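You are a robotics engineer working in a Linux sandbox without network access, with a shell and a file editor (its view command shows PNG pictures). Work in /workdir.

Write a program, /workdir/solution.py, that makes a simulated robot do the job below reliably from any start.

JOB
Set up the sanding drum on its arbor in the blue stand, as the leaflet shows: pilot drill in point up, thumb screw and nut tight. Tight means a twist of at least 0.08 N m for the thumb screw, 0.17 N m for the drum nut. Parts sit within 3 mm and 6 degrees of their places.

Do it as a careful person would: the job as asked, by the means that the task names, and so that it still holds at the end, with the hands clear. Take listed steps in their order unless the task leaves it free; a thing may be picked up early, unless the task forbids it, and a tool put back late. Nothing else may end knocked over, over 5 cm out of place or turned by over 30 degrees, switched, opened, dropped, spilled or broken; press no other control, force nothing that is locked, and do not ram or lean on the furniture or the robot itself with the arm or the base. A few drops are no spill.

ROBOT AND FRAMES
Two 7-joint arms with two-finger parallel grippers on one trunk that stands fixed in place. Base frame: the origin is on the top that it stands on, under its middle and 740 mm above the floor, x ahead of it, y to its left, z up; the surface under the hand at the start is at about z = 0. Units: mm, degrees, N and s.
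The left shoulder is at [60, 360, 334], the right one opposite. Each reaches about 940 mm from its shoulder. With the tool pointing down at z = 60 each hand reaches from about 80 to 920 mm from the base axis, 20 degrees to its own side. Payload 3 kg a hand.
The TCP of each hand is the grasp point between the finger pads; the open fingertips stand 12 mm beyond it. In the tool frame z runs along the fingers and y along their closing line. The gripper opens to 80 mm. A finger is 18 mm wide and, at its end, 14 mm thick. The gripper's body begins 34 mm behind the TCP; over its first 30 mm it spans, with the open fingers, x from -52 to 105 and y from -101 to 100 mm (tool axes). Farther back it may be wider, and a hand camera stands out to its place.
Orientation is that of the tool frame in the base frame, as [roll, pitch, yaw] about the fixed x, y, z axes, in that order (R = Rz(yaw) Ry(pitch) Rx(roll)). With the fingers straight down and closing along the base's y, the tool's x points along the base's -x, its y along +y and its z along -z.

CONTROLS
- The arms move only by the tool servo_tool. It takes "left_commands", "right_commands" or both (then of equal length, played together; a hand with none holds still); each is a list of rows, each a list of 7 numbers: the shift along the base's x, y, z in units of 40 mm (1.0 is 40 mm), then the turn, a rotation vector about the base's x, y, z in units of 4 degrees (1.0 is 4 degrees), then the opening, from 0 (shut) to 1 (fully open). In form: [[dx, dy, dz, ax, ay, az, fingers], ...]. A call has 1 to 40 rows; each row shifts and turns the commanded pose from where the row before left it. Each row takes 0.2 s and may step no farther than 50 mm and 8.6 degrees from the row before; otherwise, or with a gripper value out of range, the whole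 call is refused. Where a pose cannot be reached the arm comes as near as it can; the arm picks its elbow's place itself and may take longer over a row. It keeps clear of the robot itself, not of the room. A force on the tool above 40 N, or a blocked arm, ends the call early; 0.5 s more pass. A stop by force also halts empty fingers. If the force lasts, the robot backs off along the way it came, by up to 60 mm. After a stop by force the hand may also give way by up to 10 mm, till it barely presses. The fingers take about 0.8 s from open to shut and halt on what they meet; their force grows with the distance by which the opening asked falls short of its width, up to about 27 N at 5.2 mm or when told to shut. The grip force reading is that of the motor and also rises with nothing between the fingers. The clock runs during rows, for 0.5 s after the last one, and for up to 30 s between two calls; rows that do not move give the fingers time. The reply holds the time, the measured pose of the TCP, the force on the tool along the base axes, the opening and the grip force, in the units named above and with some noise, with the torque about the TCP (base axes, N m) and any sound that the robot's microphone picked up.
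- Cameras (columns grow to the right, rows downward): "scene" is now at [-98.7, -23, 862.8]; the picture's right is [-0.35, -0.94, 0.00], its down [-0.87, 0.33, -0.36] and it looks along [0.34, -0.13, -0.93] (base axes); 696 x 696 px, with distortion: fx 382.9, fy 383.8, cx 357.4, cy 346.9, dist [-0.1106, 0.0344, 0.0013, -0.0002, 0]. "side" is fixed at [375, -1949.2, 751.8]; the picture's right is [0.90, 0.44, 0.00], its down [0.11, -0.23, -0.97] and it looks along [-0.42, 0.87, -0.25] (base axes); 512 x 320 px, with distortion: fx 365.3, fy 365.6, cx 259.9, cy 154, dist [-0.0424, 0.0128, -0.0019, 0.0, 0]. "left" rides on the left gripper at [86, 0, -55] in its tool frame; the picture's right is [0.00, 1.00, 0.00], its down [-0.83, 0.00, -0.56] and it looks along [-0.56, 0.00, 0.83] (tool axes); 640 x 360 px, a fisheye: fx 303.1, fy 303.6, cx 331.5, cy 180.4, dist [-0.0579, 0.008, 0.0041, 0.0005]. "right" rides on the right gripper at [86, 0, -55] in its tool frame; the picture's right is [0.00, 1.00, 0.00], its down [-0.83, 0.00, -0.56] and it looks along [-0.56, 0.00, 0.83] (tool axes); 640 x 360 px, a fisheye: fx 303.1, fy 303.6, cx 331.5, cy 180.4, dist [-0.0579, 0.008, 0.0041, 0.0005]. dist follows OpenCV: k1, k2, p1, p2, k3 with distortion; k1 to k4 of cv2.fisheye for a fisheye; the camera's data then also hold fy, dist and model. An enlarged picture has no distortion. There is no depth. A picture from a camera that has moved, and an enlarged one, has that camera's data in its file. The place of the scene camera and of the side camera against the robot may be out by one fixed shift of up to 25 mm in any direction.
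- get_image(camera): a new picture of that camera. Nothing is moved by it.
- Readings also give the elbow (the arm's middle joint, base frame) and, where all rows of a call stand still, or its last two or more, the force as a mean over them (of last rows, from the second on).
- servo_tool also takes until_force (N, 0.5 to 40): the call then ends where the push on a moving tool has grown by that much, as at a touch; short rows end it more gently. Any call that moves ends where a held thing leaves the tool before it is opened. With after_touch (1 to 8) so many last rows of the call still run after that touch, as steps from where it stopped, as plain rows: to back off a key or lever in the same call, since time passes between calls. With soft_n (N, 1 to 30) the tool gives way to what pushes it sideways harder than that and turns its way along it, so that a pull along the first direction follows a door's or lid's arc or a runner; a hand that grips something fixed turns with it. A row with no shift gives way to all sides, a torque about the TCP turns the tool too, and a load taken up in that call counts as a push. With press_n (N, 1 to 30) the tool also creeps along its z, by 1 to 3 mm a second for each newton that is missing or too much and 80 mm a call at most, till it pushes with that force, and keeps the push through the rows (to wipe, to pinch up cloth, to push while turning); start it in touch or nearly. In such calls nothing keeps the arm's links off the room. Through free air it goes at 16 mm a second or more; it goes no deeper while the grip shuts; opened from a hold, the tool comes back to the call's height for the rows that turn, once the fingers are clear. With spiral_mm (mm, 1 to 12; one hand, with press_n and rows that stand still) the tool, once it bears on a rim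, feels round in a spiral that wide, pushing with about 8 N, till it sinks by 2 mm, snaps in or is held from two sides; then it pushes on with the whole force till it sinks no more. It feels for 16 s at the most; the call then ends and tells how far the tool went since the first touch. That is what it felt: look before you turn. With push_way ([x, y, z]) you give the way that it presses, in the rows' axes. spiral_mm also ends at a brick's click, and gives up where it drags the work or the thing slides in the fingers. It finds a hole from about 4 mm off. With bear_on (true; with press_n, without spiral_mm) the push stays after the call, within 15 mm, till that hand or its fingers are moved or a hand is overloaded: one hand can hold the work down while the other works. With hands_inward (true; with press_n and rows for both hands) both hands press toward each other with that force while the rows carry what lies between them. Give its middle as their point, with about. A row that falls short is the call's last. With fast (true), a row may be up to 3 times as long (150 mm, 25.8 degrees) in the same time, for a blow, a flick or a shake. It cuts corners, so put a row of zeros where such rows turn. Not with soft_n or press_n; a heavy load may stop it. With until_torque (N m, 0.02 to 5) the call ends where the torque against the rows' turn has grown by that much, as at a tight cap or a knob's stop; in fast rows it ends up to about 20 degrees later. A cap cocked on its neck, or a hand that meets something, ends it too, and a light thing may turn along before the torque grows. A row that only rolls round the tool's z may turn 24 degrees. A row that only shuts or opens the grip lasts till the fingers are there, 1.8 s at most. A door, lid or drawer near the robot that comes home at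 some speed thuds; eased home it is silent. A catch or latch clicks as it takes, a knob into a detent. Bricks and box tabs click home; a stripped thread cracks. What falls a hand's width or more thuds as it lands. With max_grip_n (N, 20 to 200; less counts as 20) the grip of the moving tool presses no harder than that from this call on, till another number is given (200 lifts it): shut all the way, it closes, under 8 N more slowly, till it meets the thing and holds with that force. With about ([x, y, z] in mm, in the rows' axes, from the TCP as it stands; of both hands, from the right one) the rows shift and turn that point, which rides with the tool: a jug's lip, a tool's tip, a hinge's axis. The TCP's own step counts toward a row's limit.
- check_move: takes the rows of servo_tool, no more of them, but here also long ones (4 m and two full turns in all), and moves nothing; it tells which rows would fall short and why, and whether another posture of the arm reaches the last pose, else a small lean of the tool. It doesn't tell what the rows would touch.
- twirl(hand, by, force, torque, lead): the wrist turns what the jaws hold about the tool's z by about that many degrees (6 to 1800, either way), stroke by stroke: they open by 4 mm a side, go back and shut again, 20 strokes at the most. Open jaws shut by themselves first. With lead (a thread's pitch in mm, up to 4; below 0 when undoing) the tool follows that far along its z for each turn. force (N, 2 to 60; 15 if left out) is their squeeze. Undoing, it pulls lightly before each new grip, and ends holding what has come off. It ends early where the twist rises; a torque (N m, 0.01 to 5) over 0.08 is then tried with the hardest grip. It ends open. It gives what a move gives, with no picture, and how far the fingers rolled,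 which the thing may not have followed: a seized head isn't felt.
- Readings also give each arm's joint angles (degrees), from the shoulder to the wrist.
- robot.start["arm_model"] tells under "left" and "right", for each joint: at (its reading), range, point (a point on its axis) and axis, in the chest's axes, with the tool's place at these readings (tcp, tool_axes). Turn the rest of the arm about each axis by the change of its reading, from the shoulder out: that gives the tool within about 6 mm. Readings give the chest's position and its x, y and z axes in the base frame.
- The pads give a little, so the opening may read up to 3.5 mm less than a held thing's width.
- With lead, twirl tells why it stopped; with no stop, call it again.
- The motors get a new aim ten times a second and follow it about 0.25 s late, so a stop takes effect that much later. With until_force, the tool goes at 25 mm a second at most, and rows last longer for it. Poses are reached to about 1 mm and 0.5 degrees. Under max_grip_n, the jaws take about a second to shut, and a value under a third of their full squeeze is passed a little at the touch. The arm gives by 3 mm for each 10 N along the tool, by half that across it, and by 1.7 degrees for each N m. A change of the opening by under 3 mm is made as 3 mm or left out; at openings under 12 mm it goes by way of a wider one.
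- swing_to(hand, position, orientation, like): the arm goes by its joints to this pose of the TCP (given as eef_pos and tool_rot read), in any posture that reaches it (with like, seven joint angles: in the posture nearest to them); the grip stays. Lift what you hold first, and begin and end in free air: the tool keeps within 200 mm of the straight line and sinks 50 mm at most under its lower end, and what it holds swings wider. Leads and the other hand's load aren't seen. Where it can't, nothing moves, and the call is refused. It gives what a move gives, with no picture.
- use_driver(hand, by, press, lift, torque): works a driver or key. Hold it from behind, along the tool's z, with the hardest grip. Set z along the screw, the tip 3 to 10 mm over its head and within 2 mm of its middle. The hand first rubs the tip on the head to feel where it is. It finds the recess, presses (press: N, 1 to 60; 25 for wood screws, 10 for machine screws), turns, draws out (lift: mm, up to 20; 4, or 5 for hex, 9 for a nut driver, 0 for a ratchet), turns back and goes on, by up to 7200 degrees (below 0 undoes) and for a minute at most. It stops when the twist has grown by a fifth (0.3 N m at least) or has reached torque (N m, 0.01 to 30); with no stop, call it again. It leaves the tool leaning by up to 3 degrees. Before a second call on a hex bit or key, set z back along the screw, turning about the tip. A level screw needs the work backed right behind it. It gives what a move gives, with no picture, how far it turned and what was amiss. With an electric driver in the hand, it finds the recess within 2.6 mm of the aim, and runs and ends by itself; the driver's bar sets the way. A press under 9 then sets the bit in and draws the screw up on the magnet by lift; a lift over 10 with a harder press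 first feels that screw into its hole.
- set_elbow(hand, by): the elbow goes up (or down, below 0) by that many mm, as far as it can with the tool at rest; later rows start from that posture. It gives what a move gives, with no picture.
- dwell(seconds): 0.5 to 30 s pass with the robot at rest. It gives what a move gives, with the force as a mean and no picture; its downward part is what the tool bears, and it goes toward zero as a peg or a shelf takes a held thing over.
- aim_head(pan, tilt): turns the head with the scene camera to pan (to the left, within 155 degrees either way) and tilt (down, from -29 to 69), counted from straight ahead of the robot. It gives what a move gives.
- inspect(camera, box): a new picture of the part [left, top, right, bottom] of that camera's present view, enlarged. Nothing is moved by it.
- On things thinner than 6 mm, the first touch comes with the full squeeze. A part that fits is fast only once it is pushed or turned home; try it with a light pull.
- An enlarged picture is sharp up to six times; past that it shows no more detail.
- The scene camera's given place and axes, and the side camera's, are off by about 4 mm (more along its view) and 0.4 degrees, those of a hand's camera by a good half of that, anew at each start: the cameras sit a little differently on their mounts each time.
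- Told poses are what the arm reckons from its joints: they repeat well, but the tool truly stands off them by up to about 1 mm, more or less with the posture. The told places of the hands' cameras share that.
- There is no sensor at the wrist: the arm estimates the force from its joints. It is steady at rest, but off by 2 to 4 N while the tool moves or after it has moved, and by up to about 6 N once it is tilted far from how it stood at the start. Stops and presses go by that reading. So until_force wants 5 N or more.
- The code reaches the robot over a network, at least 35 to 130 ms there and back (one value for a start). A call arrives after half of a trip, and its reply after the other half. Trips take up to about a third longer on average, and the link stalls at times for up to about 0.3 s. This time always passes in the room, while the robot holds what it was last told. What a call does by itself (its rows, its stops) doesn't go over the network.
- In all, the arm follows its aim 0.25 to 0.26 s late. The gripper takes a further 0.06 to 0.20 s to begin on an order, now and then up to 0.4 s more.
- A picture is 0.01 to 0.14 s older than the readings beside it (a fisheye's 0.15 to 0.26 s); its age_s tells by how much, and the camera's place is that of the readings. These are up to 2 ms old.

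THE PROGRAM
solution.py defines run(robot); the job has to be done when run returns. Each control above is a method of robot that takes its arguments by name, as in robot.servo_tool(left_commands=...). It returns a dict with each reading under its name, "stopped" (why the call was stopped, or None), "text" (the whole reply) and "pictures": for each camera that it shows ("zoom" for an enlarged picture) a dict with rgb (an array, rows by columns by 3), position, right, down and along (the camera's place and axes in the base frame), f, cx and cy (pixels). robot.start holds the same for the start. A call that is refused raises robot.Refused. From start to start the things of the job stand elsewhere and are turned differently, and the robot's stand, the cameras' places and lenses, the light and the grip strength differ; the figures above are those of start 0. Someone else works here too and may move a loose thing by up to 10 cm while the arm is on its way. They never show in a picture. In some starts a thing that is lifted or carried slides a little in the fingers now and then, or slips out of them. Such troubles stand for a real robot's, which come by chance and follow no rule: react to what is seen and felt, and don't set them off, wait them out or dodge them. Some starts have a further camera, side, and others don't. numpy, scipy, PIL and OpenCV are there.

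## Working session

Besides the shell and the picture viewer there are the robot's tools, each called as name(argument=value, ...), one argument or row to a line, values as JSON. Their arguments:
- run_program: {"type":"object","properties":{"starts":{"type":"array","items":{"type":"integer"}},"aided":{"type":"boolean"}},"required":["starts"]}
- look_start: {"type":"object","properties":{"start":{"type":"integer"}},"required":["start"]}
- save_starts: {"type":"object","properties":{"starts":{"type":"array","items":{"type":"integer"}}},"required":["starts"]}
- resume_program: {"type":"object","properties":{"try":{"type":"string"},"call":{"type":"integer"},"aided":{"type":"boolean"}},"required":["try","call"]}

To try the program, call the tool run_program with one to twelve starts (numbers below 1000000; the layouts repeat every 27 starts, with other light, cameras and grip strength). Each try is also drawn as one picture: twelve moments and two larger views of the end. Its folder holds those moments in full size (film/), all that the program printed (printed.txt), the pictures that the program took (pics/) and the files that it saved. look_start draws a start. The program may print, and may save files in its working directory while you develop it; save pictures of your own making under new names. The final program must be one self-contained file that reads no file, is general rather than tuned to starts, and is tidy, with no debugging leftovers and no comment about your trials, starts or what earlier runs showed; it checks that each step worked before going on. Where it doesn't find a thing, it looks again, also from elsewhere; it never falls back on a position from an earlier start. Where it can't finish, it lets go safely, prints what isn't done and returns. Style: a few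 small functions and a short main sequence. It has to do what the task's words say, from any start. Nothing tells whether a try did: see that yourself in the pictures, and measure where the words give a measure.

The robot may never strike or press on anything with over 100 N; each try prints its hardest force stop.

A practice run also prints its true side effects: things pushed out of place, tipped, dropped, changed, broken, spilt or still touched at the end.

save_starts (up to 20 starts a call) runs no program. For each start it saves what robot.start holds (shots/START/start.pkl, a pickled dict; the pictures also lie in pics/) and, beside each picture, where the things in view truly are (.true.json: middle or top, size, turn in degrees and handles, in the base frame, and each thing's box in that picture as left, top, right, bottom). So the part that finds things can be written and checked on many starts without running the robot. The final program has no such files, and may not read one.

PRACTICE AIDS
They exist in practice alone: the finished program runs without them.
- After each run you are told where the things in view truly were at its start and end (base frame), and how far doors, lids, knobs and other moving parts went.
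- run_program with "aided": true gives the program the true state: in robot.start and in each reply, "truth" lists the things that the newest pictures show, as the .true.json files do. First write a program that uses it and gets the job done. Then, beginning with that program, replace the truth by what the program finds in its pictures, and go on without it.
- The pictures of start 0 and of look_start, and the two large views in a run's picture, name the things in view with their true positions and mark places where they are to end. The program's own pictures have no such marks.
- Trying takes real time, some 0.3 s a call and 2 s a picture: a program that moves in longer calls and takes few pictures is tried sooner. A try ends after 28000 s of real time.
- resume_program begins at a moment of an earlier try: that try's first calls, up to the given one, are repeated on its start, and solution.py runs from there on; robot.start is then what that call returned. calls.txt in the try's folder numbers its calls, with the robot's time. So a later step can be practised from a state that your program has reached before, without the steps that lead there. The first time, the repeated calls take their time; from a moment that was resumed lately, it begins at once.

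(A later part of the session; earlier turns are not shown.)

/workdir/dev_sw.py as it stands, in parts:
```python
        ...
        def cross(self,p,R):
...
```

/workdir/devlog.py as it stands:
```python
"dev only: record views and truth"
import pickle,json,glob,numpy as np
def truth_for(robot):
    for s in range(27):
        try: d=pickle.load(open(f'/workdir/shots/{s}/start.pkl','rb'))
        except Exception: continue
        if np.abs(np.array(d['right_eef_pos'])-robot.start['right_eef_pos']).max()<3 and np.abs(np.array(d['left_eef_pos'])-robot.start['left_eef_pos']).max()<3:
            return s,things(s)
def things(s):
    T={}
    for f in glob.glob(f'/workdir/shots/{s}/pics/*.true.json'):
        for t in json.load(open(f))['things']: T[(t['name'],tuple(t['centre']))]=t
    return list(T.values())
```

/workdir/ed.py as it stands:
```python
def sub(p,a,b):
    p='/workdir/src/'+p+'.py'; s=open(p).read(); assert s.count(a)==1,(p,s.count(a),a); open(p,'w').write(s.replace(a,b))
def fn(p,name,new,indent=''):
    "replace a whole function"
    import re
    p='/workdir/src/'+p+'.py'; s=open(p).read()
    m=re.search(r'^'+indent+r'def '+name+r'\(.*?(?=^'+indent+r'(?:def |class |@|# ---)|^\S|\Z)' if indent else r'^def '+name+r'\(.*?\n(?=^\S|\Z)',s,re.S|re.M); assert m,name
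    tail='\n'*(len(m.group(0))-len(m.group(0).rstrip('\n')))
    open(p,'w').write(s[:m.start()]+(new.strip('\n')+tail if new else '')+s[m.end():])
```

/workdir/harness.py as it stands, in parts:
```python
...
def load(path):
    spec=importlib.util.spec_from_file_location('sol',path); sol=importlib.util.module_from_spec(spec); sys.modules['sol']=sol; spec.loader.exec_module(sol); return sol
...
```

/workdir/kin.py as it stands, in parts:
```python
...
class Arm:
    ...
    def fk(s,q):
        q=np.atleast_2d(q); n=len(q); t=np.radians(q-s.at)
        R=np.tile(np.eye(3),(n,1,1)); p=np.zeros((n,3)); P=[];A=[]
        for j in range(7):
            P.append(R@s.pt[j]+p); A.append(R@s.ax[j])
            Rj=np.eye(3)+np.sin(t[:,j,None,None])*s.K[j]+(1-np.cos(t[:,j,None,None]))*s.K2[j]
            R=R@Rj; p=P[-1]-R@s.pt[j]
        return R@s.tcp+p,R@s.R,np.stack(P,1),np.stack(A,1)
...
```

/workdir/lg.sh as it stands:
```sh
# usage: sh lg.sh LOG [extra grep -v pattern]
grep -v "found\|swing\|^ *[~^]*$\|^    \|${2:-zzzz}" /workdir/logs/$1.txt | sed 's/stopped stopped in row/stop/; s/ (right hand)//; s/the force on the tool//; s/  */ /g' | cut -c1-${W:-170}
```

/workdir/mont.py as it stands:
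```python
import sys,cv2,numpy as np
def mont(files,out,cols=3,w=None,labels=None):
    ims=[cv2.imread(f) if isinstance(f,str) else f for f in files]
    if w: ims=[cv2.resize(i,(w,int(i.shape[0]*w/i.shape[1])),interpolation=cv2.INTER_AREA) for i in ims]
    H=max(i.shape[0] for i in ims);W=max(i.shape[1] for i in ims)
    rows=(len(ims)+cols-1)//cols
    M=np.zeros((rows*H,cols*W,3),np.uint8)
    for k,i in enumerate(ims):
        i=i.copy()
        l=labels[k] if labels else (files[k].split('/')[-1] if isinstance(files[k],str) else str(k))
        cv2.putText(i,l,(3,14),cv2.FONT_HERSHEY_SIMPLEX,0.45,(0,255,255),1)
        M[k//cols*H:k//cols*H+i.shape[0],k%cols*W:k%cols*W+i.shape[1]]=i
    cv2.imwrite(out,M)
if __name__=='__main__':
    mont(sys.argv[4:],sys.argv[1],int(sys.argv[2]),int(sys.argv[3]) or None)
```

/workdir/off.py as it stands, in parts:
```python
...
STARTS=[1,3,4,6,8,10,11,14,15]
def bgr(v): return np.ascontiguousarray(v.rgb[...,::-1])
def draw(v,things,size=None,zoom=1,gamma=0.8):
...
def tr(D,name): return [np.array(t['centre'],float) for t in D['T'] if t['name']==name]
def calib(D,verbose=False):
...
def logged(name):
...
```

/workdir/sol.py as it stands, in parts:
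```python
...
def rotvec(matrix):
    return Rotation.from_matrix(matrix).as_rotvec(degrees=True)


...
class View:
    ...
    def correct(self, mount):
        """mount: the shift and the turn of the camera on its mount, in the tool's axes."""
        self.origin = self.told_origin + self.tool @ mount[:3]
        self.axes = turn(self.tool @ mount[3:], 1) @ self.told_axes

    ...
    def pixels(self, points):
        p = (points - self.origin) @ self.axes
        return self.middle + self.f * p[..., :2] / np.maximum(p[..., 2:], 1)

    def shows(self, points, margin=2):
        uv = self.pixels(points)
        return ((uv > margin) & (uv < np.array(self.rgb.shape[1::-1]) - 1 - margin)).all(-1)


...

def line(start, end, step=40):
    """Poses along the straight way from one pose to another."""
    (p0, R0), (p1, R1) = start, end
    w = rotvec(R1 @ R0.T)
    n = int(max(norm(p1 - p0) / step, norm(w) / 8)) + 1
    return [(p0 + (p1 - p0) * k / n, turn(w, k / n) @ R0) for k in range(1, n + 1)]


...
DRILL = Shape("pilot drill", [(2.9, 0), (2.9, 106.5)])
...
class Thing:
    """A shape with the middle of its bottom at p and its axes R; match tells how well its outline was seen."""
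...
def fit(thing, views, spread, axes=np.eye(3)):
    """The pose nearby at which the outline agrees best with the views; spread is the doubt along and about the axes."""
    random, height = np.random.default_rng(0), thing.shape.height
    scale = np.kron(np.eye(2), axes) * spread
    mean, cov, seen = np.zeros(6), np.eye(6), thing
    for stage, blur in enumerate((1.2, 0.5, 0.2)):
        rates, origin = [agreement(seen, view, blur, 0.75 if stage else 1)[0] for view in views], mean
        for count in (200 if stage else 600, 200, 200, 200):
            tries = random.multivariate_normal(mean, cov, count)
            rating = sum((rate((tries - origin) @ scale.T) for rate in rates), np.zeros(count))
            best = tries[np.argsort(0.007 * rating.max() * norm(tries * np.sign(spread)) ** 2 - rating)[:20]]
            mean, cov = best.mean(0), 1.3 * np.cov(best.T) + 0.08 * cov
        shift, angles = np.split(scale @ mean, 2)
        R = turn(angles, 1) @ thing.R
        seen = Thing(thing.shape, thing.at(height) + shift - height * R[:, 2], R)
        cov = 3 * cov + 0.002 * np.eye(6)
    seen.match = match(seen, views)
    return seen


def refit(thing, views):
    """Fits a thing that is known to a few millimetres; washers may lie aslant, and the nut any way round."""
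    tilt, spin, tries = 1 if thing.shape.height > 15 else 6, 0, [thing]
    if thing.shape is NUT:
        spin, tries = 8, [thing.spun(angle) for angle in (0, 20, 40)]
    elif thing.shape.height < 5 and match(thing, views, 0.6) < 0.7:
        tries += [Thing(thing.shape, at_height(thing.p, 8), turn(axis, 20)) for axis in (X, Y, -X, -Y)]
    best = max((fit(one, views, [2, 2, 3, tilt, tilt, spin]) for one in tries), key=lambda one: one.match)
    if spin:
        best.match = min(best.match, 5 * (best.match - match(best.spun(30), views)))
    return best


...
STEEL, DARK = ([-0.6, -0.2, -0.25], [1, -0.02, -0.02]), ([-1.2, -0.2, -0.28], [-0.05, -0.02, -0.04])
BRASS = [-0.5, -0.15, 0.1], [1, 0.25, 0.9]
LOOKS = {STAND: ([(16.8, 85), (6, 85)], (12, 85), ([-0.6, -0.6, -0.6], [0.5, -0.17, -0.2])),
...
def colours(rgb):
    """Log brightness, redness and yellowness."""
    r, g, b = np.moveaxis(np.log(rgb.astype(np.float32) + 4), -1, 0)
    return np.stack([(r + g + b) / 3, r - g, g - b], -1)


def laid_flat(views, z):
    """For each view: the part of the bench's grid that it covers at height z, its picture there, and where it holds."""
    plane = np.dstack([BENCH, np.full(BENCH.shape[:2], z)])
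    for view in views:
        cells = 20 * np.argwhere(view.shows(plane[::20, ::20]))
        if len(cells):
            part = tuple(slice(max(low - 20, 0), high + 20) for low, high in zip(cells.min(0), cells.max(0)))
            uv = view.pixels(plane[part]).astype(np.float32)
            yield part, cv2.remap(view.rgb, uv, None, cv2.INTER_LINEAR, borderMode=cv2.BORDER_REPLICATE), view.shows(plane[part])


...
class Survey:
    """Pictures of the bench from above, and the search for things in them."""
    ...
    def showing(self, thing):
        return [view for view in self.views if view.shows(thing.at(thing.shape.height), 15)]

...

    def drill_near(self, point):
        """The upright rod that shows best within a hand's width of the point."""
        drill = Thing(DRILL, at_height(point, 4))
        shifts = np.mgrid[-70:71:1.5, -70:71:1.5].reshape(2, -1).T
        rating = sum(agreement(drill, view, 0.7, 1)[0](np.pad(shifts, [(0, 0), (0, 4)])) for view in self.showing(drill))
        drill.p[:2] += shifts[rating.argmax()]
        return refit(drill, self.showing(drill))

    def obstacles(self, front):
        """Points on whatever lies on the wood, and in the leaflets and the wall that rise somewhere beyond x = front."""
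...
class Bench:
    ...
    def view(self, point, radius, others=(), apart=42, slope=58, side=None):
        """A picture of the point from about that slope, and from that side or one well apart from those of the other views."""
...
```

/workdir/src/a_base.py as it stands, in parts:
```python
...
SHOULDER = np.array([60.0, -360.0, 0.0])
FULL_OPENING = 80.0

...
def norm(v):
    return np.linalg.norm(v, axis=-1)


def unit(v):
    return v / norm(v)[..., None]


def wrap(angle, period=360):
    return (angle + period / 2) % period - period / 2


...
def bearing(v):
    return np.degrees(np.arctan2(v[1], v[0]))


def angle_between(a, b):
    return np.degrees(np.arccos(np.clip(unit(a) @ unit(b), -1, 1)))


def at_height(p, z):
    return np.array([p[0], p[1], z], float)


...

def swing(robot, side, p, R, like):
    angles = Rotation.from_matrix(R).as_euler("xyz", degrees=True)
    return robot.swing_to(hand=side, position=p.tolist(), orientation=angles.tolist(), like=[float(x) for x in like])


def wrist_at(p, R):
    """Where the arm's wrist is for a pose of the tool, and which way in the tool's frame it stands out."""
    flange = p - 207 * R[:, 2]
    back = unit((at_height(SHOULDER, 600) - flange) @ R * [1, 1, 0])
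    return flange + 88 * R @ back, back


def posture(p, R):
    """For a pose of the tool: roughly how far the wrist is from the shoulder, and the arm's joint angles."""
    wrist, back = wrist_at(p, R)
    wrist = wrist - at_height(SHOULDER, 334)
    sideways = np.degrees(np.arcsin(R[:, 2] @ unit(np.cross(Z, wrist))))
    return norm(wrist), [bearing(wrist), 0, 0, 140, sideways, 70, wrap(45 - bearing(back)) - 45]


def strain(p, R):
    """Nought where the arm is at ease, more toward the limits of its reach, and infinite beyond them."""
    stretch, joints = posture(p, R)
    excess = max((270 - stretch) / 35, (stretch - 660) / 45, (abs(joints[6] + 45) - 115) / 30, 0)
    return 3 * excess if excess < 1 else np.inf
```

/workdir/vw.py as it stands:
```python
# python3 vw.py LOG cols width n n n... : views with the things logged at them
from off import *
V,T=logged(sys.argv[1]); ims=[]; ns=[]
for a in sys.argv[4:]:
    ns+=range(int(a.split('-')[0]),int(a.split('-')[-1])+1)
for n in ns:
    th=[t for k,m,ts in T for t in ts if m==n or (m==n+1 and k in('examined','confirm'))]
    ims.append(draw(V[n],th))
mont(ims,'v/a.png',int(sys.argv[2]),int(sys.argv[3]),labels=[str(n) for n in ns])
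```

```bash
cd /workdir && for n in 3 8; do echo "== $n"; W=150 sh lg.sh c1_$n 'stroke\|place risks\|gripped\|last look\|short\|plan\|hole 0\|stop [0-9]*: ch\|it sank' | sed 's/ T(t[0-9]* y[-0-9]*)//; s/ F \[.*//; s/ far .*//' | awk '/STEP mount pilot/{f=1} f' | cut -d' ' -f2- | cut -c1-118; done
```

```text
== 3
c79 v28 STEP mount pilot drill 34
c83 v30 examined <drill [ 298.1 -123.2 4. ] t0.8 m0.16 err[-7.3 16.1 -0. ]>
c83 v30 PRINT Trying again: the pilot drill is not where it was seen
c91 v32 confirm <drill [ 355.2 -336. 87.9] t1.3 m0.09 err[ 51.2 -195.4 83.9]> [-0.18 -2.01 0.03]
c113 v46 examined <drill [ 321. -181.8 1.4] t1.9 m0.23 err[ 17.7 -41.9 -2.6]>
c115 v47 PRINT Trying again: the pilot drill has moved
c121 v49 confirm <drill [ 355.4 -337.3 87.8] t0.8 m0.07 err[ 50.6 -196.6 83.8]> [ 0.01 -3.27 0.01]
c143 v63 examined <drill [ 304.5 -139.1 1.8] t0.3 m0.37 err[-0.4 0.7 -2.2]>
c156 v65 holder <spindle [ 355.7 -334.1 53.8] t0.0 m0.62 err[ 0.7 0.9 -1.2]> [ 0.32 -0.09 0. ]
c161 v65 slid 0.73
c167 v67 confirm <drill [ 353.8 -335.3 87.8] t0.5 m0.35 err[-0.7 -0.1 -1.2]> [-1.53 -1.32 0. ]
c167 v67 STEP mount thumb screw 42
c171 v69 examined <screw [ 304.7 -190.1 21.1] t0.2 m0.81 err[-0.3 -0.2 -0.9]>
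c181 v71 in hand <screw [ 304.5 -189.7 21.1] t0.6 m0.58 err[-0.6 0.2 -0.9]> [ 0.23 -0.09 -0.04] [0.02 0.36 0. ]
c186 v72 in hand <screw [ 354.6 -363.3 96.1] t89.5 m0.64 err[ 0.3 0.7 -0.8]> [ 0.17 0.41 -0.18] [-0.1 -0.61 0. ]
c187 v73 holder <hole [ 356.1 -334. 97. ] t90.0 m0.59 err[1.1 1. 0. ]> [ 0.68 -0.02 1.2 ]
c192 v73 slid 0.38
c254 v75 confirm <screw [ 354.7 -338.6 95.9] t89.7 m0.79 err[-0.5 0.4 -1.1]> [-0.05 -0.53 1.64]
c254 v75 STEP mount wide washer 58.50
c260 v77 examined <washer [ 544.7 -145.1 0.1] t1.6 m0.65 err[-0.3 0.9 -0.4]>
c267 v78 stop 7: changed by as much as [ 546. -144.3 14.5]
c270 v79 in hand <washer [ 545.1 -143.9 0. ] t0.3 m0.54 err[ 0.1 1.1 -0.5]> [-0.42 0.16 0.07] [ 0.29 0. -0. ]
c275 v80 in hand <washer [ 329.9 -334.1 210.2] t0.2 m0.71 err[-1.1 -0.1 -1.3]> [-1.01 0.37 0.57] [ 0.21 0.12 -0. ]
c276 v81 holder <spindle [ 354. -334.9 53.8] t0.0 m0.36 err[-1. 0.1 -1.2]> [-1.33 -0.9 0. ]
c281 v81 slid 0.09
c287 v83 confirm <washer [ 355.2 -335. 113. ] t0.3 m0.54 err[ 0.2 -0. -1.5]> [-0.18 -0.99 0.68]
c287 v83 STEP mount rubber ring 61.50
c291 v85 examined <ring [ 422. -465.5 0.1] t1.0 m0.52 err[-0. -0.4 0.1]>
c300 v87 in hand <ring [ 397.7 -434.8 0. ] t13.0 m0.38 err[-25.2 32.2 -0.2]> [-39.09 -1.2 7.04] [-0.12 12.97 -0. ]
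c305 v88 in hand <ring [ 319.3 -289.8 204.2] t3.1 m0.30 err[-43.8 56.5 2.2]> [-26.53 -0.91 18.39] [-0.71 3.06 0. ]
c306 v89 holder <spindle [ 353.7 -333.5 53.8] t0.0 m0.37 err[-1.3 1.5 -1.2]> [-1.63 0.48 0. ]
c311 v89 slid -0.93
c317 v91 confirm <ring [ 355.3 -335.7 105.1] t1.0 m0.07 err[141.3 -37.6 105.1]> [ -0.04 -1.69 -10.2 ]
c339 v105 examined <ring [ 434.1 -509.4 0.3] t0.7 m0.48 err[ 0.1 -0.3 0.3]>
c348 v107 in hand <ring [ 433.6 -508.4 0. ] t0.5 m0.35 err[0.6 0.6 0. ]> [0.8 0.07 0.14] [ 0.02 -0.47 0. ]
c353 v108 in hand <ring [ 381.2 -333.5 209.1] t0.3 m0.36 err[ 0.1 0.5 -0.9]> [-0.42 0.25 0.27] [-0.13 -0.53 -0. ]
c354 v109 holder <spindle [ 355.9 -334.5 53.8] t0.0 m0.39 err[ 0.9 0.5 -1.2]> [ 0.5 -0.51 0. ]
c359 v109 stop 13: changed by as much as [ 358.4 -334.2 178. ]
c359 v109 slid 13.56
c360 v109 twisted None 0.06
c366 v111 confirm <ring [ 354.9 -334.7 115.1] t0.3 m0.29 err[-0.1 0.3 -1.9]> [-0.46 -0.72 -0.27]
c366 v111 STEP mount rubber ring 73.50
c370 v113 examined <ring [ 95.8 -528.1 -0.9] t0.5 m0.55 err[ 0.7 -0. -0.9]>
c379 v115 in hand <ring [ 95.5 -527.6 0. ] t0.6 m0.33 err[ 0.5 0.5 -1. ]> [ 0.12 -0.09 0.1 ] [ 0.05 -0.57 -0. ]
c384 v116 in hand <ring [ 363.8 -358.2 208.1] t1.0 m0.37 err[-0.3 0.9 -1.9]> [-0.7 -0.03 1.04] [ 0.03 -0.86 0. ]
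c385 v117 holder <spindle [ 355.4 -334.5 53.8] t0.0 m0.57 err[ 0.4 0.5 -1.2]> [ 0. -0.45 0. ]
c388 v117 slid 0.89
c396 v119 confirm <ring [ 355.2 -335.5 127.9] t0.7 m0.37 err[ 0.2 -0.4 -1.1]> [-0.15 -1.44 0.52]
c396 v119 STEP mount rubber ring 85.50
c404 v121 examined <ring [ 214.4 -297.7 -1.2] t0.4 m0.59 err[ 0.5 0.3 -1.2]>
c414 v123 in hand <ring [ 213.7 -297.7 0. ] t1.5 m0.31 err[-0.4 -0.8 0. ]> [0.16 0.57 0.13] [-0.04 -1.47 -0. ]
c419 v124 in hand <ring [ 367.7 -312.5 210. ] t1.1 m0.36 err[-0.2 -0.4 0. ]> [-0.62 0.16 0.24] [0.09 0.96 0. ]
c420 v125 holder <spindle [ 355. -335.2 53.8] t0.0 m0.54 err[-0. -0.2 -1.2]> [-0.37 -1.15 0. ]
c425 v125 stop 21: changed by as much as [ 356.8 -332.9 159.4]
c425 v125 slid 1.21
c431 v127 confirm <ring [ 355.7 -334.8 140.2] t0.1 m0.29 err[-0.3 0.2 -0.8]> [ 0.34 -0.78 0.86]
c431 v127 STEP mount sanding sleeve 61.50
c435 v129 examined <sleeve [ 454.9 -605. -0.6] t0.4 m0.70 err[-0.2 -0.1 -0.6]>
c444 v131 in hand <sleeve [ 455.1 -604.4 0. ] t0.8 m0.63 err[-0.1 0.7 -0. ]> [-0.55 0.04 -0.09] [-0.02 -0.79 0. ]
c449 v132 in hand <sleeve [ 380.1 -328.9 209.3] t0.5 m0.61 err[ 0.1 0.9 -0.7]> [-0.38 0.49 0.5 ] [-0.34 -0.36 -0. ]
c450 v133 holder <spindle [ 355.9 -334.6 53.8] t0.0 m0.45 err[ 0.9 0.4 -1.2]> [ 0.53 -0.55 0. ]
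c455 v133 stop 16: changed by as much as [ 356.9 -335.1 189.4]
c455 v133 slid 24.71
c456 v133 twisted None 0.20
c462 v135 confirm <sleeve [ 355. -334.5 115. ] t0.4 m0.68 err[-0.2 0.5 -2. ]> [-0.41 -0.5 -0.31]
c462 v135 STEP mount brass washer 97.50
c466 v137 examined <washer [397.8 -41. 0.3] t1.7 m0.76 err[-0.2 0.1 -0.2]>
c468 v138 PRINT Trying again: the brass washer has moved
c474 v140 confirm <washer [ 355.2 -334.8 153. ] t1.0 m0.22 err[ -8.8 -243.7 152.5]> [-0.18 -0.73 1.68]
c474 v140 STEP mount drum nut 100.50
c478 v142 examined <nut [ 294.8 -545.4 -1.1] t0.3 m0.70 err[-0.3 0.6 -1.6]>
c487 v144 in hand <nut [ 294.7 -545.3 -0. ] t0.5 m0.58 err[-0.3 0.7 -0.5]> [-0. 0.15 0. ] [-0.05 -0.51 -0. ]
c492 v145 in hand <nut [ 380.4 -333.4 209.2] t0.5 m0.58 err[-0.6 0.6 -0.3]> [-0.28 0.22 0.1 ] [ 0.1 -0.48 0. ]
c493 v146 holder <spindle [ 355.3 -334.4 53.8] t0.0 m0.41 err[ 0.3 0.6 -1.2]> [-0.09 -0.35 0. ]
c498 v146 stop 13: changed by as much as [ 356.5 -334.8 179.8]
c498 v146 slid 7.29
c563 v148 confirm <nut [ 355. -334.6 152. ] t0.6 m0.52 err[ 0.1 0.5 -0.5]> [-0.32 -0.58 -2.36]
c587 v162 confirm <nut [ 355.4 -334.9 152.3] t0.3 m0.44 err[ 0.4 0.1 -0.2]> [ 0.04 -0.92 -2. ]
c596 v164 in hand <nut [ 353.4 -335.3 154.3] t0.5 m0.41 err[-1.6 -0.4 1.8]> [0.74 0.54 0.27] [ 0.15 -0.43 -0. ]
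c597 v164 slid 0.23
c600 v164 PRINT The sanding drum is set up.
c601 v164 END real 1996 cpu 134
== 8
c120 v37 STEP mount pilot drill 34
c126 v39 examined <drill [342.4 16.6 15.5] t3.6 m0.17 err[ 40.7 -94.2 11.4]>
c126 v39 PRINT Trying again: the pilot drill is not where it was seen
c132 v41 confirm <drill [352.3 -80.1 88.4] t3.0 m0.14 err[ 46.8 -193. 84.3]> [-2.81 4.14 0.15]
c154 v55 examined <drill [305. 110.4 3.9] t0.2 m0.40 err[ 0. 0.6 -0.1]>
c165 v57 holder <spindle [356.1 -84.4 54.3] t0.0 m0.53 err[ 1.1 0.6 -0.7]> [ 1.01 -0.13 0. ]
c170 v57 stop 25: changed by as much as [356. -84.4 180.6]
c170 v57 slid 2.22
c176 v59 confirm <drill [355.7 -83.8 88.3] t0.2 m0.34 err[ 0.7 1. -0.7]> [0.63 0.45 0. ]
c176 v59 STEP mount thumb screw 42
c180 v61 examined <screw [305.2 60.2 22.5] t1.1 m0.75 err[0.3 0.4 0.5]>
c189 v63 in hand <screw [306.8 60.2 22.4] t1.5 m0.63 err[1.6 0.4 0.4]> [ 1.13 -0.29 -0.2 ] [0.04 1.68 0. ]
c194 v64 in hand <screw [ 355.9 -112.4 95.4] t89.5 m0.57 err[ 0.2 -0.4 1.5]> [0.03 0.13 0.61] [ 0.06 -0.49 -0. ]
c195 v65 holder <hole [355.2 -84.3 97.5] t90.0 m0.49 err[0.2 0.7 0.5]> [0.08 0. 1.25]
c200 v65 slid 1.50
c259 v67 confirm <screw [355.2 -88.4 95.8] t89.8 m0.74 err[ 0.5 -0.4 -1.1]> [0.42 0. 1.09]
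c259 v67 STEP mount wide washer 58.50
c265 v69 examined <washer [499.8 157.6 0.2] t1.4 m0.69 err[ 0.8 0.6 -0.3]>
c272 v70 stop 8: changed by as much as [499.9 158.8 12.4]
c275 v71 in hand <washer [499.3 158.9 0. ] t0.1 m0.60 err[ 0.3 -0.1 -0.5]> [0.5 0.24 0. ] [-0.01 0.09 0. ]
c280 v72 in hand <washer [379.9 -84.4 210.9] t0.2 m0.68 err[-0.1 0.6 0.4]> [ 0.35 -0.09 -0.16] [-0.02 0.21 0. ]
c281 v73 holder <spindle [356.5 -84.8 54.3] t0.0 m0.31 err[ 1.5 0.2 -0.7]> [ 1.42 -0.55 0. ]
c286 v73 slid -0.07
c292 v75 confirm <washer [355.8 -84.4 113.2] t0.3 m0.56 err[-0.2 0.6 -1.3]> [ 0.69 -0.16 0.45]
c292 v75 STEP mount rubber ring 61.50
c298 v77 examined <ring [182.8 -83.1 -1.3] t0.2 m0.52 err[-0.2 -0.1 -1.3]>
c307 v79 in hand <ring [182.4 -83.5 0. ] t0.2 m0.32 err[ 0.4 -0.4 0. ]> [ 0.55 -0.14 0.1 ] [0.1 0.14 0. ]
c312 v80 in hand <ring [364.2 -59.3 209. ] t1.7 m0.35 err[ 1.2 1.5 -2. ]> [-2.56 -0.01 1.39] [-0.05 -1.68 -0. ]
c313 v81 holder <spindle [355.9 -83.8 54.3] t0.0 m0.34 err[ 0.9 1.2 -0.7]> [0.78 0.43 0. ]
c318 v81 slid -0.22
c324 v83 confirm <ring [356. -84.8 115.7] t0.6 m0.28 err[-0.1 0.1 -1.3]> [ 0.85 -0.58 -0.06]
c324 v83 STEP mount rubber ring 73.50
c330 v85 examined <ring [ 503.5 -378.3 0.8] t2.0 m0.47 err[-0.3 0.7 0.8]>
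c337 v86 stop 3: changed by as much as [ 504.1 -378.6 28. ]
c337 v86 PRINT Trying again: something is in the fingers' way at the rubber ring
c343 v88 confirm <ring [355.8 -84.1 116. ] t0.3 m0.35 err[-0.1 0.9 -1. ]> [ 0.71 0.16 -11.71]
c367 v102 examined <ring [ 504.5 -378.5 0.4] t1.0 m0.46 err[0.5 0.5 0.4]>
c378 v104 in hand <ring [ 504.1 -378.9 -0. ] t0.3 m0.31 err[ 0.1 0.1 -0. ]> [ 0.33 -0.03 -0. ] [-0.03 -0.27 -0. ]
c383 v105 in hand <ring [367.5 -62.6 210.7] t0.1 m0.30 err[ 0.5 0.4 -0.3]> [-0.46 -0.03 -0.11] [ 0.02 0.1 -0. ]
c384 v106 holder <spindle [356.1 -83.6 54.3] t0.0 m0.33 err[ 1.1 1.4 -0.7]> [0.97 0.72 0. ]
c389 v106 stop 12: changed by as much as [356.3 -82.9 176.1]
c389 v106 slid 10.83
c390 v106 twisted None -0.37
c396 v108 confirm <ring [355.4 -84.2 127.9] t0.4 m0.36 err[ 0.4 0.9 -1.1]> [0.3 0.08 0.18]
c396 v108 STEP mount rubber ring 85.50
c400 v110 examined <washer [ 408.6 -259.7 7.7] t30.4 m0.74 err[ 0.2 0.7 -1. ]>
c410 v112 in hand <washer [ 408.7 -259.2 8. ] t30.7 m0.66 err[ 0.3 0.2 -0.7]> [-0.43 0.29 -0.15] [-0.06 -0.32 -0. ]
c415 v113 in hand <washer [169.5 -44.4 44.7] t0.2 m0.74 err[ 0.5 0.6 -0.8]> [-0.06 -0.38 -0.22] [-0.19 0.25 -0. ]
c418 v113 stop 9: changed by as much as [166.5 -45.7 15. ]
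c418 v113 slid 2.50
c420 v113 put down <washer [168. -44. 0.] t0.0 m0.00 err[ 0. 0. -0.5]>
c426 v115 examined <ring [ 419.5 -240.8 0.1] t1.2 m0.43 err[0.4 0.3 0.1]>
c436 v117 in hand <ring [ 420. -241.4 0. ] t0.2 m0.25 err[ 1.1 -0.4 -0. ]> [ 0.37 -0.44 0. ] [-0.17 -0.01 -0. ]
c441 v118 in hand <ring [340. -66. 211.1] t0.4 m0.25 err[2. 0.1 0.1]> [ 0.49 -0.55 -0.34] [-0.15 0.32 -0. ]
c442 v119 holder <spindle [355.4 -83.7 54.3] t0.0 m0.29 err[ 0.4 1.3 -0.7]> [0.29 0.61 0. ]
c447 v119 stop 13: changed by as much as [355.2 -83.8 178.1]
c447 v119 slid 12.83
c448 v119 twisted None -0.37
c454 v121 confirm <ring [355.1 -84.5 140. ] t0.6 m0.37 err[ 0.1 0.5 -1. ]> [ 0.03 -0.24 0.22]
c454 v121 STEP mount sanding sleeve 61.50
c458 v123 examined <sleeve [ 403.8 -353.5 -0.9] t0.5 m0.57 err[-0.3 0.6 -0.9]>
c467 v125 in hand <sleeve [ 403.9 -354.1 0. ] t0.5 m0.63 err[-0.3 -0.2 -0. ]> [ 0.1 -0.18 -0. ] [-0. -0.51 0. ]
c472 v126 in hand <sleeve [374.7 -67. 210.2] t0.1 m0.59 err[-0.3 -0. -0.8]> [-0.06 0.02 0.39] [-0.09 0.01 0. ]
c473 v127 holder <spindle [356. -83.9 54.3] t0.0 m0.45 err[ 1. 1.1 -0.7]> [0.89 0.37 0. ]
c477 v127 stop 16: changed by as much as [356.1 -83.9 188.1]
c477 v127 slid 22.83
c478 v127 twisted None -0.27
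c484 v129 confirm <sleeve [355.3 -83.9 115.3] t0.3 m0.62 err[ 0.4 1.1 -1.7]> [ 0.24 0.37 -0.49]
c484 v129 STEP mount brass washer 97.50
c488 v131 examined <washer [168.1 -43.5 -1.2] t1.0 m0.88 err[ 0.1 0.5 -1.7]>
c495 v132 stop 5: passed its limit at 40 [168.5 -44. 12.6]
c498 v133 in hand <washer [168.1 -44.1 -0. ] t0.3 m0.66 err[ 0.1 -0.1 -0.5]> [ 0.46 0. -0. ] [0.02 0.33 0. ]
c503 v134 in hand <washer [374.3 -67.9 210.5] t0.1 m0.65 err[0.3 0.1 0. ]> [-0.43 -0.1 -0.23] [0.02 0. 0. ]
c504 v135 holder <spindle [356.4 -83.8 54.3] t0.0 m0.39 err[ 1.4 1.2 -0.7]> [1.29 0.49 0. ]
c506 v135 slid 1.33
c512 v137 confirm <washer [355.1 -83.9 151.9] t0.1 m0.62 err[ 0.1 1.1 -1.6]> [0.01 0.36 0.18]
c512 v137 STEP mount drum nut 100.50
c516 v139 examined <nut [155.3 99.5 -0.1] t0.3 m0.62 err[ 0.3 0.4 -0.6]>
c525 v141 in hand <nut [155.3 99.1 0. ] t0.2 m0.60 err[ 0.3 0.1 -0.5]> [-0.14 -0.41 -0. ] [ 0.12 -0.14 -0. ]
c530 v142 in hand <nut [333.5 -71.4 210.4] t0.4 m0.54 err[ 0.5 0.6 -1.1]> [-0.2 -0.04 0.03] [ 0.09 0.16 -0. ]
c531 v143 holder <spindle [354.9 -83.9 54.3] t0.0 m0.35 err[-0.1 1.1 -0.7]> [-0.17 0.34 0. ]
c536 v143 stop 13: changed by as much as [355.4 -84.4 176. ]
c536 v143 slid 6.32
c565 v143 stop 1: passed its limit at 40 [355.1 -84.7 173.7]
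c565 v143 PRINT Trying again: stopped in row 1: passed its limit at 40 N (the readings are from after the stop); the c
c569 v143 stop 7: passed its limit at 40 [170.4 102.8 113.7]
c575 v145 confirm <nut [355.7 -84.7 189.6] t0.7 m0.08 err[ 183.7 -186.7 87.1]> [ 0.58 -0.46 34.89]
c599 v159 confirm <nut [355.4 -84.4 176.1] t0.9 m0.12 err[ 183.5 -186.5 73.6]> [ 0.27 -0.16 21.32]
c621 v173 examined <nut [279.8 374.9 6.2] t8.7 m0.09 err[108.3 272.3 -96.4]>
c621 v173 PRINT Trying again: the drum nut is not where it was seen
c627 v175 confirm <nut [355. -84.1 161.7] t1.8 m0.07 err[ 182.8 -186.1 59.2]> [-0.13 0.21 6.98]
c648 v188 PRINT Trying again: the arm does not reach its aim
c654 v190 confirm <nut [356. -85.9 197.8] t1.9 m0.12 err[ 183.8 -188. 95.3]> [ 0.86 -1.66 43.09]
c678 v204 confirm <nut [354.4 -85.1 199.1] t1.7 m0.10 err[ 182.2 -187.2 96.6]> [-0.73 -0.87 44.38]
c702 v218 confirm <nut [356.3 -86.4 198.1] t1.1 m0.13 err[ 184.3 -188.3 95.6]> [ 1.24 -2.08 43.4 ]
c722 v230 PRINT Stopped: the drum nut could not be mounted. Not done: drum nut
c723 v230 END real 2107 cpu 156
```

```bash
cd /workdir
grep -A3 "c29[0-9] v86\|c300 v87" logs/c1_3.txt | cut -c1-230 | head -6; python3 vw.py c1_3 4 400 86 87 88 107 108 116 124 123; python3 -c "
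import pickle; d=pickle.load(open('shots/0/start.pkl','rb')); print(d['arm_model']['right']['range'])"; W=110 sh lg.sh c1_4 | head -14 | tail -11
```

```text
581s c293 v86 last look <ring [ 422.2 -466.1    0. ] t0.0 m0.40 err[ 0.2 -1.1  0. ] T(t0 y-88)> 0.79 [ 0.17 -0.74  0.  ]
589s c298 v86 short 0.13 F [ 0.9 -1.2  2. ] M [ 0.1  -0.14  0.2 ]
591s c299 v86 gripped 34.00 [ 1.48  0.   15.38]
591s c300 v87 in hand <ring [ 397.7 -434.8    0. ] t13.0 m0.38 err[-25.2  32.2  -0.2] T(t0 y-88)> [-39.09  -1.2    7.04] [-0.12 12.97 -0.  ] far 0.38 bias [ 27.13   0.12 -20.24] w 34.00
593s c301 v87 place risks 0.00 0 10
598s c305 v88 in hand <ring [ 319.3 -289.8  204.2] t3.1 m0.30 err[-43.8  56.5   2.2] T(t13 y-89)> [-26.53  -0.91  18.39] [-0.71  3.06  0.  ] far 0.30 bias [ 27.13   0.12 -20.24] w 34.00
[[-164.0, 164.0], [-99.0, 99.0], [-164.0, 164.0], [6.0, 174.0], [-164.0, 164.0], [-33.0, 179.0], [-209.0, 119.0]]
45s c39 v17 plan wide washer 2.63 10.00
45s c39 v17 plan sanding sleeve 0.77 0.00
45s c39 v17 plan drum nut inf None
45s c39 v17 plan drum nut inf None
45s c39 v17 plan rubber ring 4.53 10.00
45s c39 v17 plan rubber ring 16.47 45.00
45s c39 v17 plan rubber ring inf None
45s c39 v17 plan rubber ring 10.80 30.00
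45s c39 v17 plan brass washer inf None
45s c39 v17 plan brass washer inf None
45s c39 v17 STEP mount sanding arbor 0
```

View /workdir/v/a.png

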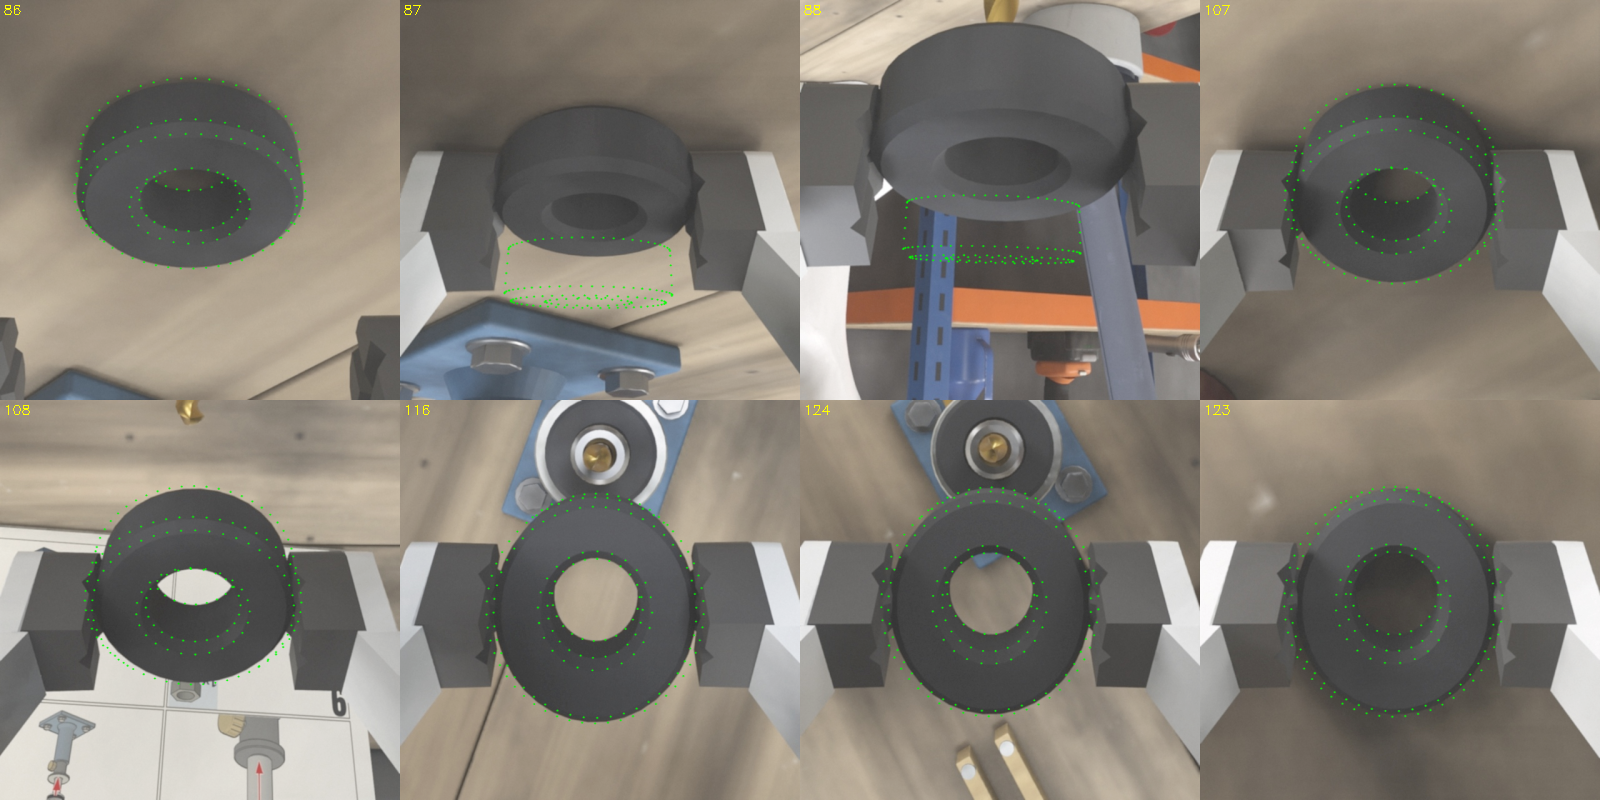

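```bash
cd /workdir && cat ed.py && cat > /tmp/e1.py <<'EOF'
import sys; sys.path.insert(0,'/workdir')
from ed import *
import re
s=open('/workdir/src/a_base.py').read()
s=s[:s.index('def swing(')]+'''def swing(robot, side, p, R, like):
    angles = Rotation.from_matrix(R).as_euler("xyz", degrees=True)
    return robot.swing_to(hand=side, position=p.tolist(), orientation=angles.tolist(), like=[float(x) for x in like])


def posture(p, R):
    """For a pose of the tool, with the elbow upright: the wrist's place, the forearm's direction and the joint angles."""
    flange, fingers = p - 207 * R[:, 2] - at_height(SHOULDER, 334), R[:, 2]
    forearm = unit(flange - 270 * Z)
    for _ in range(4):
        back = unit(fingers * (forearm @ fingers) - forearm)
        wrist = flange + 88 * back
        outward, span = unit(wrist * [1, 1, 0]), norm(wrist)
        opposite = np.clip((span ** 2 + np.array([-1, 1]) * (FOREARM ** 2 - UPPER_ARM ** 2)) / (2 * span) / [UPPER_ARM, FOREARM], -1, 1)
        rise, fall = np.degrees(np.arccos(opposite) + np.array([1, -1]) * np.arcsin(wrist[2] / span)) + [14.6, 12.1]
        forearm = outward * np.cos(np.radians(fall)) - Z * np.sin(np.radians(fall))
    left = np.array([-outward[1], outward[0], 0])
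    roll = bearing([-fingers @ (Z - forearm * forearm[2]) / np.cos(np.radians(fall)), fingers @ left])
    joints = [bearing(wrist), 90 - rise, 0, rise + fall, roll, angle_between(forearm, fingers), wrap(45 - bearing(back @ R)) - 45]
    return wrist + at_height(SHOULDER, 334), forearm, joints


def strain(joints):
    """Nought where the arm is at ease, more toward the limits of its joints, and infinite beyond them."""
    excess = max((joints[3] - 162) / 7, (60 - joints[3]) / 18, (25 - joints[5]) / 20, (abs(joints[6] + 45) - 115) / 30, 0)
    return 3 * excess if excess < 1 else np.inf
'''
s=s.replace("FULL_OPENING = 80.0","UPPER_ARM, FOREARM, FULL_OPENING = 326.6, 392.8, 80.0")
open('/workdir/src/a_base.py','w').write(s)
EOF
python3 /tmp/e1.py; cat > /tmp/t.py <<'EOF'
import sys; sys.path.insert(0,'/workdir')
from off import *
from kin import Arm
arm=Arm(pickle.load(open('shots/0/start.pkl','rb')),'right')
for q in ([11,30,0,152,91,96,-2],[34,-26,0,151,0,55,64],[0,20,0,168,0,10,0],[50,40,0,100,-30,60,-150],[-40,10,0,165,40,30,100],[0,60,0,60,0,60,0],[0,30,0,169,-100,100,0],[0,10,0,160,30,15,0]):
    p,R,P,A=arm.fk(np.array(q,float)); w,f,j=posture(p[0],R[0]); print(q,np.array(j).round(0),(w-P[0,5]).round(0),round(norm(w-at_height(SHOULDER,334))))
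t=time.time()
for i in range(1000): posture(p[0],R[0])
print(time.time()-t)
EOF
python3 /tmp/t.py
```

```text
def sub(p,a,b):
    p='/workdir/src/'+p+'.py'; s=open(p).read(); assert s.count(a)==1,(p,s.count(a),a); open(p,'w').write(s.replace(a,b))
def fn(p,name,new,indent=''):
    "replace a whole function"
    import re
    p='/workdir/src/'+p+'.py'; s=open(p).read()
    m=re.search(r'^'+indent+r'def '+name+r'\(.*?(?=^'+indent+r'(?:def |class |@|# ---)|^\S|\Z)' if indent else r'^def '+name+r'\(.*?\n(?=^\S|\Z)',s,re.S|re.M); assert m,name
    tail='\n'*(len(m.group(0))-len(m.group(0).rstrip('\n')))
    open(p,'w').write(s[:m.start()]+(new.strip('\n')+tail if new else '')+s[m.end():])
[11, 30, 0, 152, 91, 96, -2] [ 11.  30.   0. 152.  91.  96.  -2.] [ 0.  0. -0.] 336
[34, -26, 0, 151, 0, 55, 64] [ 34. -26.   0. 151.  -0.  55.  64.] [-0. -0.  0.] 341
[0, 20, 0, 168, 0, 10, 0] [ -0.  20.   0. 168.  -0.  10.   0.] [ 0. -0.  0.] 247
[50, 40, 0, 100, -30, 60, -150] [  50.   40.    0.  100.  -30.   60. -150.] [0. 0. 0.] 579
[-40, 10, 0, 165, 40, 30, 100] [-40.  10.   0. 165.  40.  30. 100.] [0. 0. 0.] 264
[0, 60, 0, 60, 0, 60, 0] [-0. 60.  0. 60. -0. 60. -0.] [ 0. -0.  0.] 690
[0, 30, 0, 169, -100, 100, 0] [  -0.   30.    0.  169. -100.  100.    0.] [ 0.  0. -0.] 242
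[0, 10, 0, 160, 30, 15, 0] [  0.  10.   0. 160.  30.  15.  -1.] [0. 1. 0.] 292
0.18679285049438477
```

```bash
cd /workdir && cat > /tmp/e2.py <<'EOF'
import sys; sys.path.insert(0,'/workdir')
from ed import *
sub('a_base','max((joints[3] - 162) / 7, (60 - joints[3]) / 18,','max((joints[3] - 164) / 6.5, (70 - joints[3]) / 22,')
sub('a_base','''def line(start, end, step=40):
    """Poses along the straight way from one pose to another."""
    (p0, R0), (p1, R1) = start, end
    w = rotvec(R1 @ R0.T)
    n = int(max(norm(p1 - p0) / step, norm(w) / 8)) + 1''','''def line(start, end, step=40, angle=8):
    """Poses along the straight way from one pose to another."""
    (p0, R0), (p1, R1) = start, end
    w = rotvec(R1 @ R0.T)
    n = int(max(norm(p1 - p0) / step, norm(w) / angle)) + 1''')
sub('b_shapes','tries = random.multivariate_normal(mean, cov, count)','tries = np.clip(random.multivariate_normal(mean, cov, count), -4, 4)')
fn('c_survey','drill_near','''
    def drill_near(self, point):
        """The upright rod that shows best within a hand's width of the point."""
        places = point[:2] + np.mgrid[-70:71:1.0, -70:71:1.0].reshape(2, -1).T
        drill = Thing(DRILL, at_height(point, DRILL_IN_BLOCK))
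        views = self.showing(drill)
        drill.p[:2] = places[sum(rod_contrast(places, range(40, 105, 4), view) for view in views).argmax()]
        return refit(drill, views)
''','    ')
sub('c_survey','def laid_flat(','''def rod_contrast(places, heights, view):
    """How much an upright rod of the drill's thickness at each place stands out from what is on both sides of it."""
    across = unit(np.cross(np.pad(places - view.origin[:2], [(0, 0), (0, 1)]), Z))[:, None]
    axes = np.pad(places, [(0, 0), (0, 1)])[:, None] + np.outer(heights, Z)
    picture = colours(cv2.blur(view.rgb, (3, 3))) * np.float32([0.3, 1, 1])
    left, *middle, right = (cv2.remap(picture, view.pixels(axes + offset * across).astype(np.float32), None, cv2.INTER_LINEAR,
                                      borderMode=cv2.BORDER_REPLICATE) for offset in (-4.5, -1.3, 1.3, 4.5))
    agreed = ((middle[0] - left) * (middle[1] - right)).sum(-1)
    return np.sqrt(np.maximum(agreed, 0)).clip(0, 0.3).mean(1)


def laid_flat(''')
sub('c_survey','BRASS = [-0.5','DRILL_IN_BLOCK = 4\nBRASS = [-0.5')
sub('b_shapes',"[2, 2, 3, tilt, tilt, spin]","[2, 2, 3 * (thing.shape is not DRILL), tilt, tilt, spin]")
EOF
python3 /tmp/e2.py; cat > /tmp/t.py <<'EOF'
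import sys; sys.path.insert(0,'/workdir')
from off import *
import devlog
def test(name,views,s):
    T=devlog.things(s); d=[np.array(t['centre'],float) for t in T if t['name']=='pilot drill'][0]
    sv=Survey(views); t=sv.drill_near(d-[0,50,0]); vs=sv.showing(t)
    places = d[:2]-[0,50] + np.mgrid[-70:71:1.0, -70:71:1.0].reshape(2, -1).T
    r=sum(rod_contrast(places,range(40,105,4),v) for v in vs)/len(vs); far=norm(places-d[:2])>8
    print(name,len(vs),(t.p-d)[:2],round(t.match,2),round(t.tilt,1),'best',r[~far].max().round(3),'other',r[far].max().round(3))
for s in STARTS:
    D=load(s); calib(D); test(s,D['survey'],s)
for s in (0,1,3,4,8,11):
    V,T=logged(f'c1_{s}'); b=pickle.load(open(f'logs/c1_{s}_c39.state','rb'))
    vs=[V[i] for i in range(12)]
    for v in vs: v.correct(b.hand.mount)
    test(f'c{s}',vs,s)
EOF
python3 /tmp/t.py
```

```text
1 2 [-0.69  0.07] 0.43 0.8 best 0.245 other 0.134
3 1 [-0.59  3.82] 0.54 1.9 best 0.196 other 0.263
4 2 [-1.54  2.09] 0.43 1.0 best 0.246 other 0.118
6 1 [-1.09  2.94] 0.54 1.9 best 0.184 other 0.277
8 2 [-0.29  1.1 ] 0.5 0.5 best 0.238 other 0.144
10 2 [-0.65 -1.36] 0.42 0.1 best 0.293 other 0.138
11 2 [-5.6  -0.25] 0.44 3.1 best 0.254 other 0.135
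14 2 [-1.12  0.82] 0.41 0.8 best 0.247 other 0.119
15 2 [  11.16 -113.06] 0.33 3.3 best 0.114 other 0.122
c0 2 [1.63 1.72] 0.38 0.6 best 0.21 other 0.115
c1 2 [-0.72  0.07] 0.39 0.4 best 0.255 other 0.139
c3 3 [-1.7   5.48] 0.52 3.7 best 0.222 other 0.104
c4 2 [-0.04  1.65] 0.4 0.4 best 0.253 other 0.137
c8 2 [-1.05  1.94] 0.49 1.5 best 0.235 other 0.134
c11 2 [-2.73  2.41] 0.4 1.9 best 0.229 other 0.146
```

```bash
cd /workdir && cat > /tmp/t.py <<'EOF'
import sys; sys.path.insert(0,'/workdir')
from off import *
import devlog
ims=[]
for s in (15,6):
    D=load(s); calib(D); d=tr(D,'pilot drill')[0]; t=Thing(DRILL,d-55*Z)
    for v in D['survey']:
        if v.shows(d,5): ims.append(draw(v,[t],200,1))
    print(s,len(ims))
V,T=logged('c1_1')
for n in (68,69,70,72,73): ims.append(cv2.resize(bgr(V[n]),(400,400)))
mont(ims,'v/a.png',5,320)
EOF
python3 /tmp/t.py
```

```text
15 2
6 4
```

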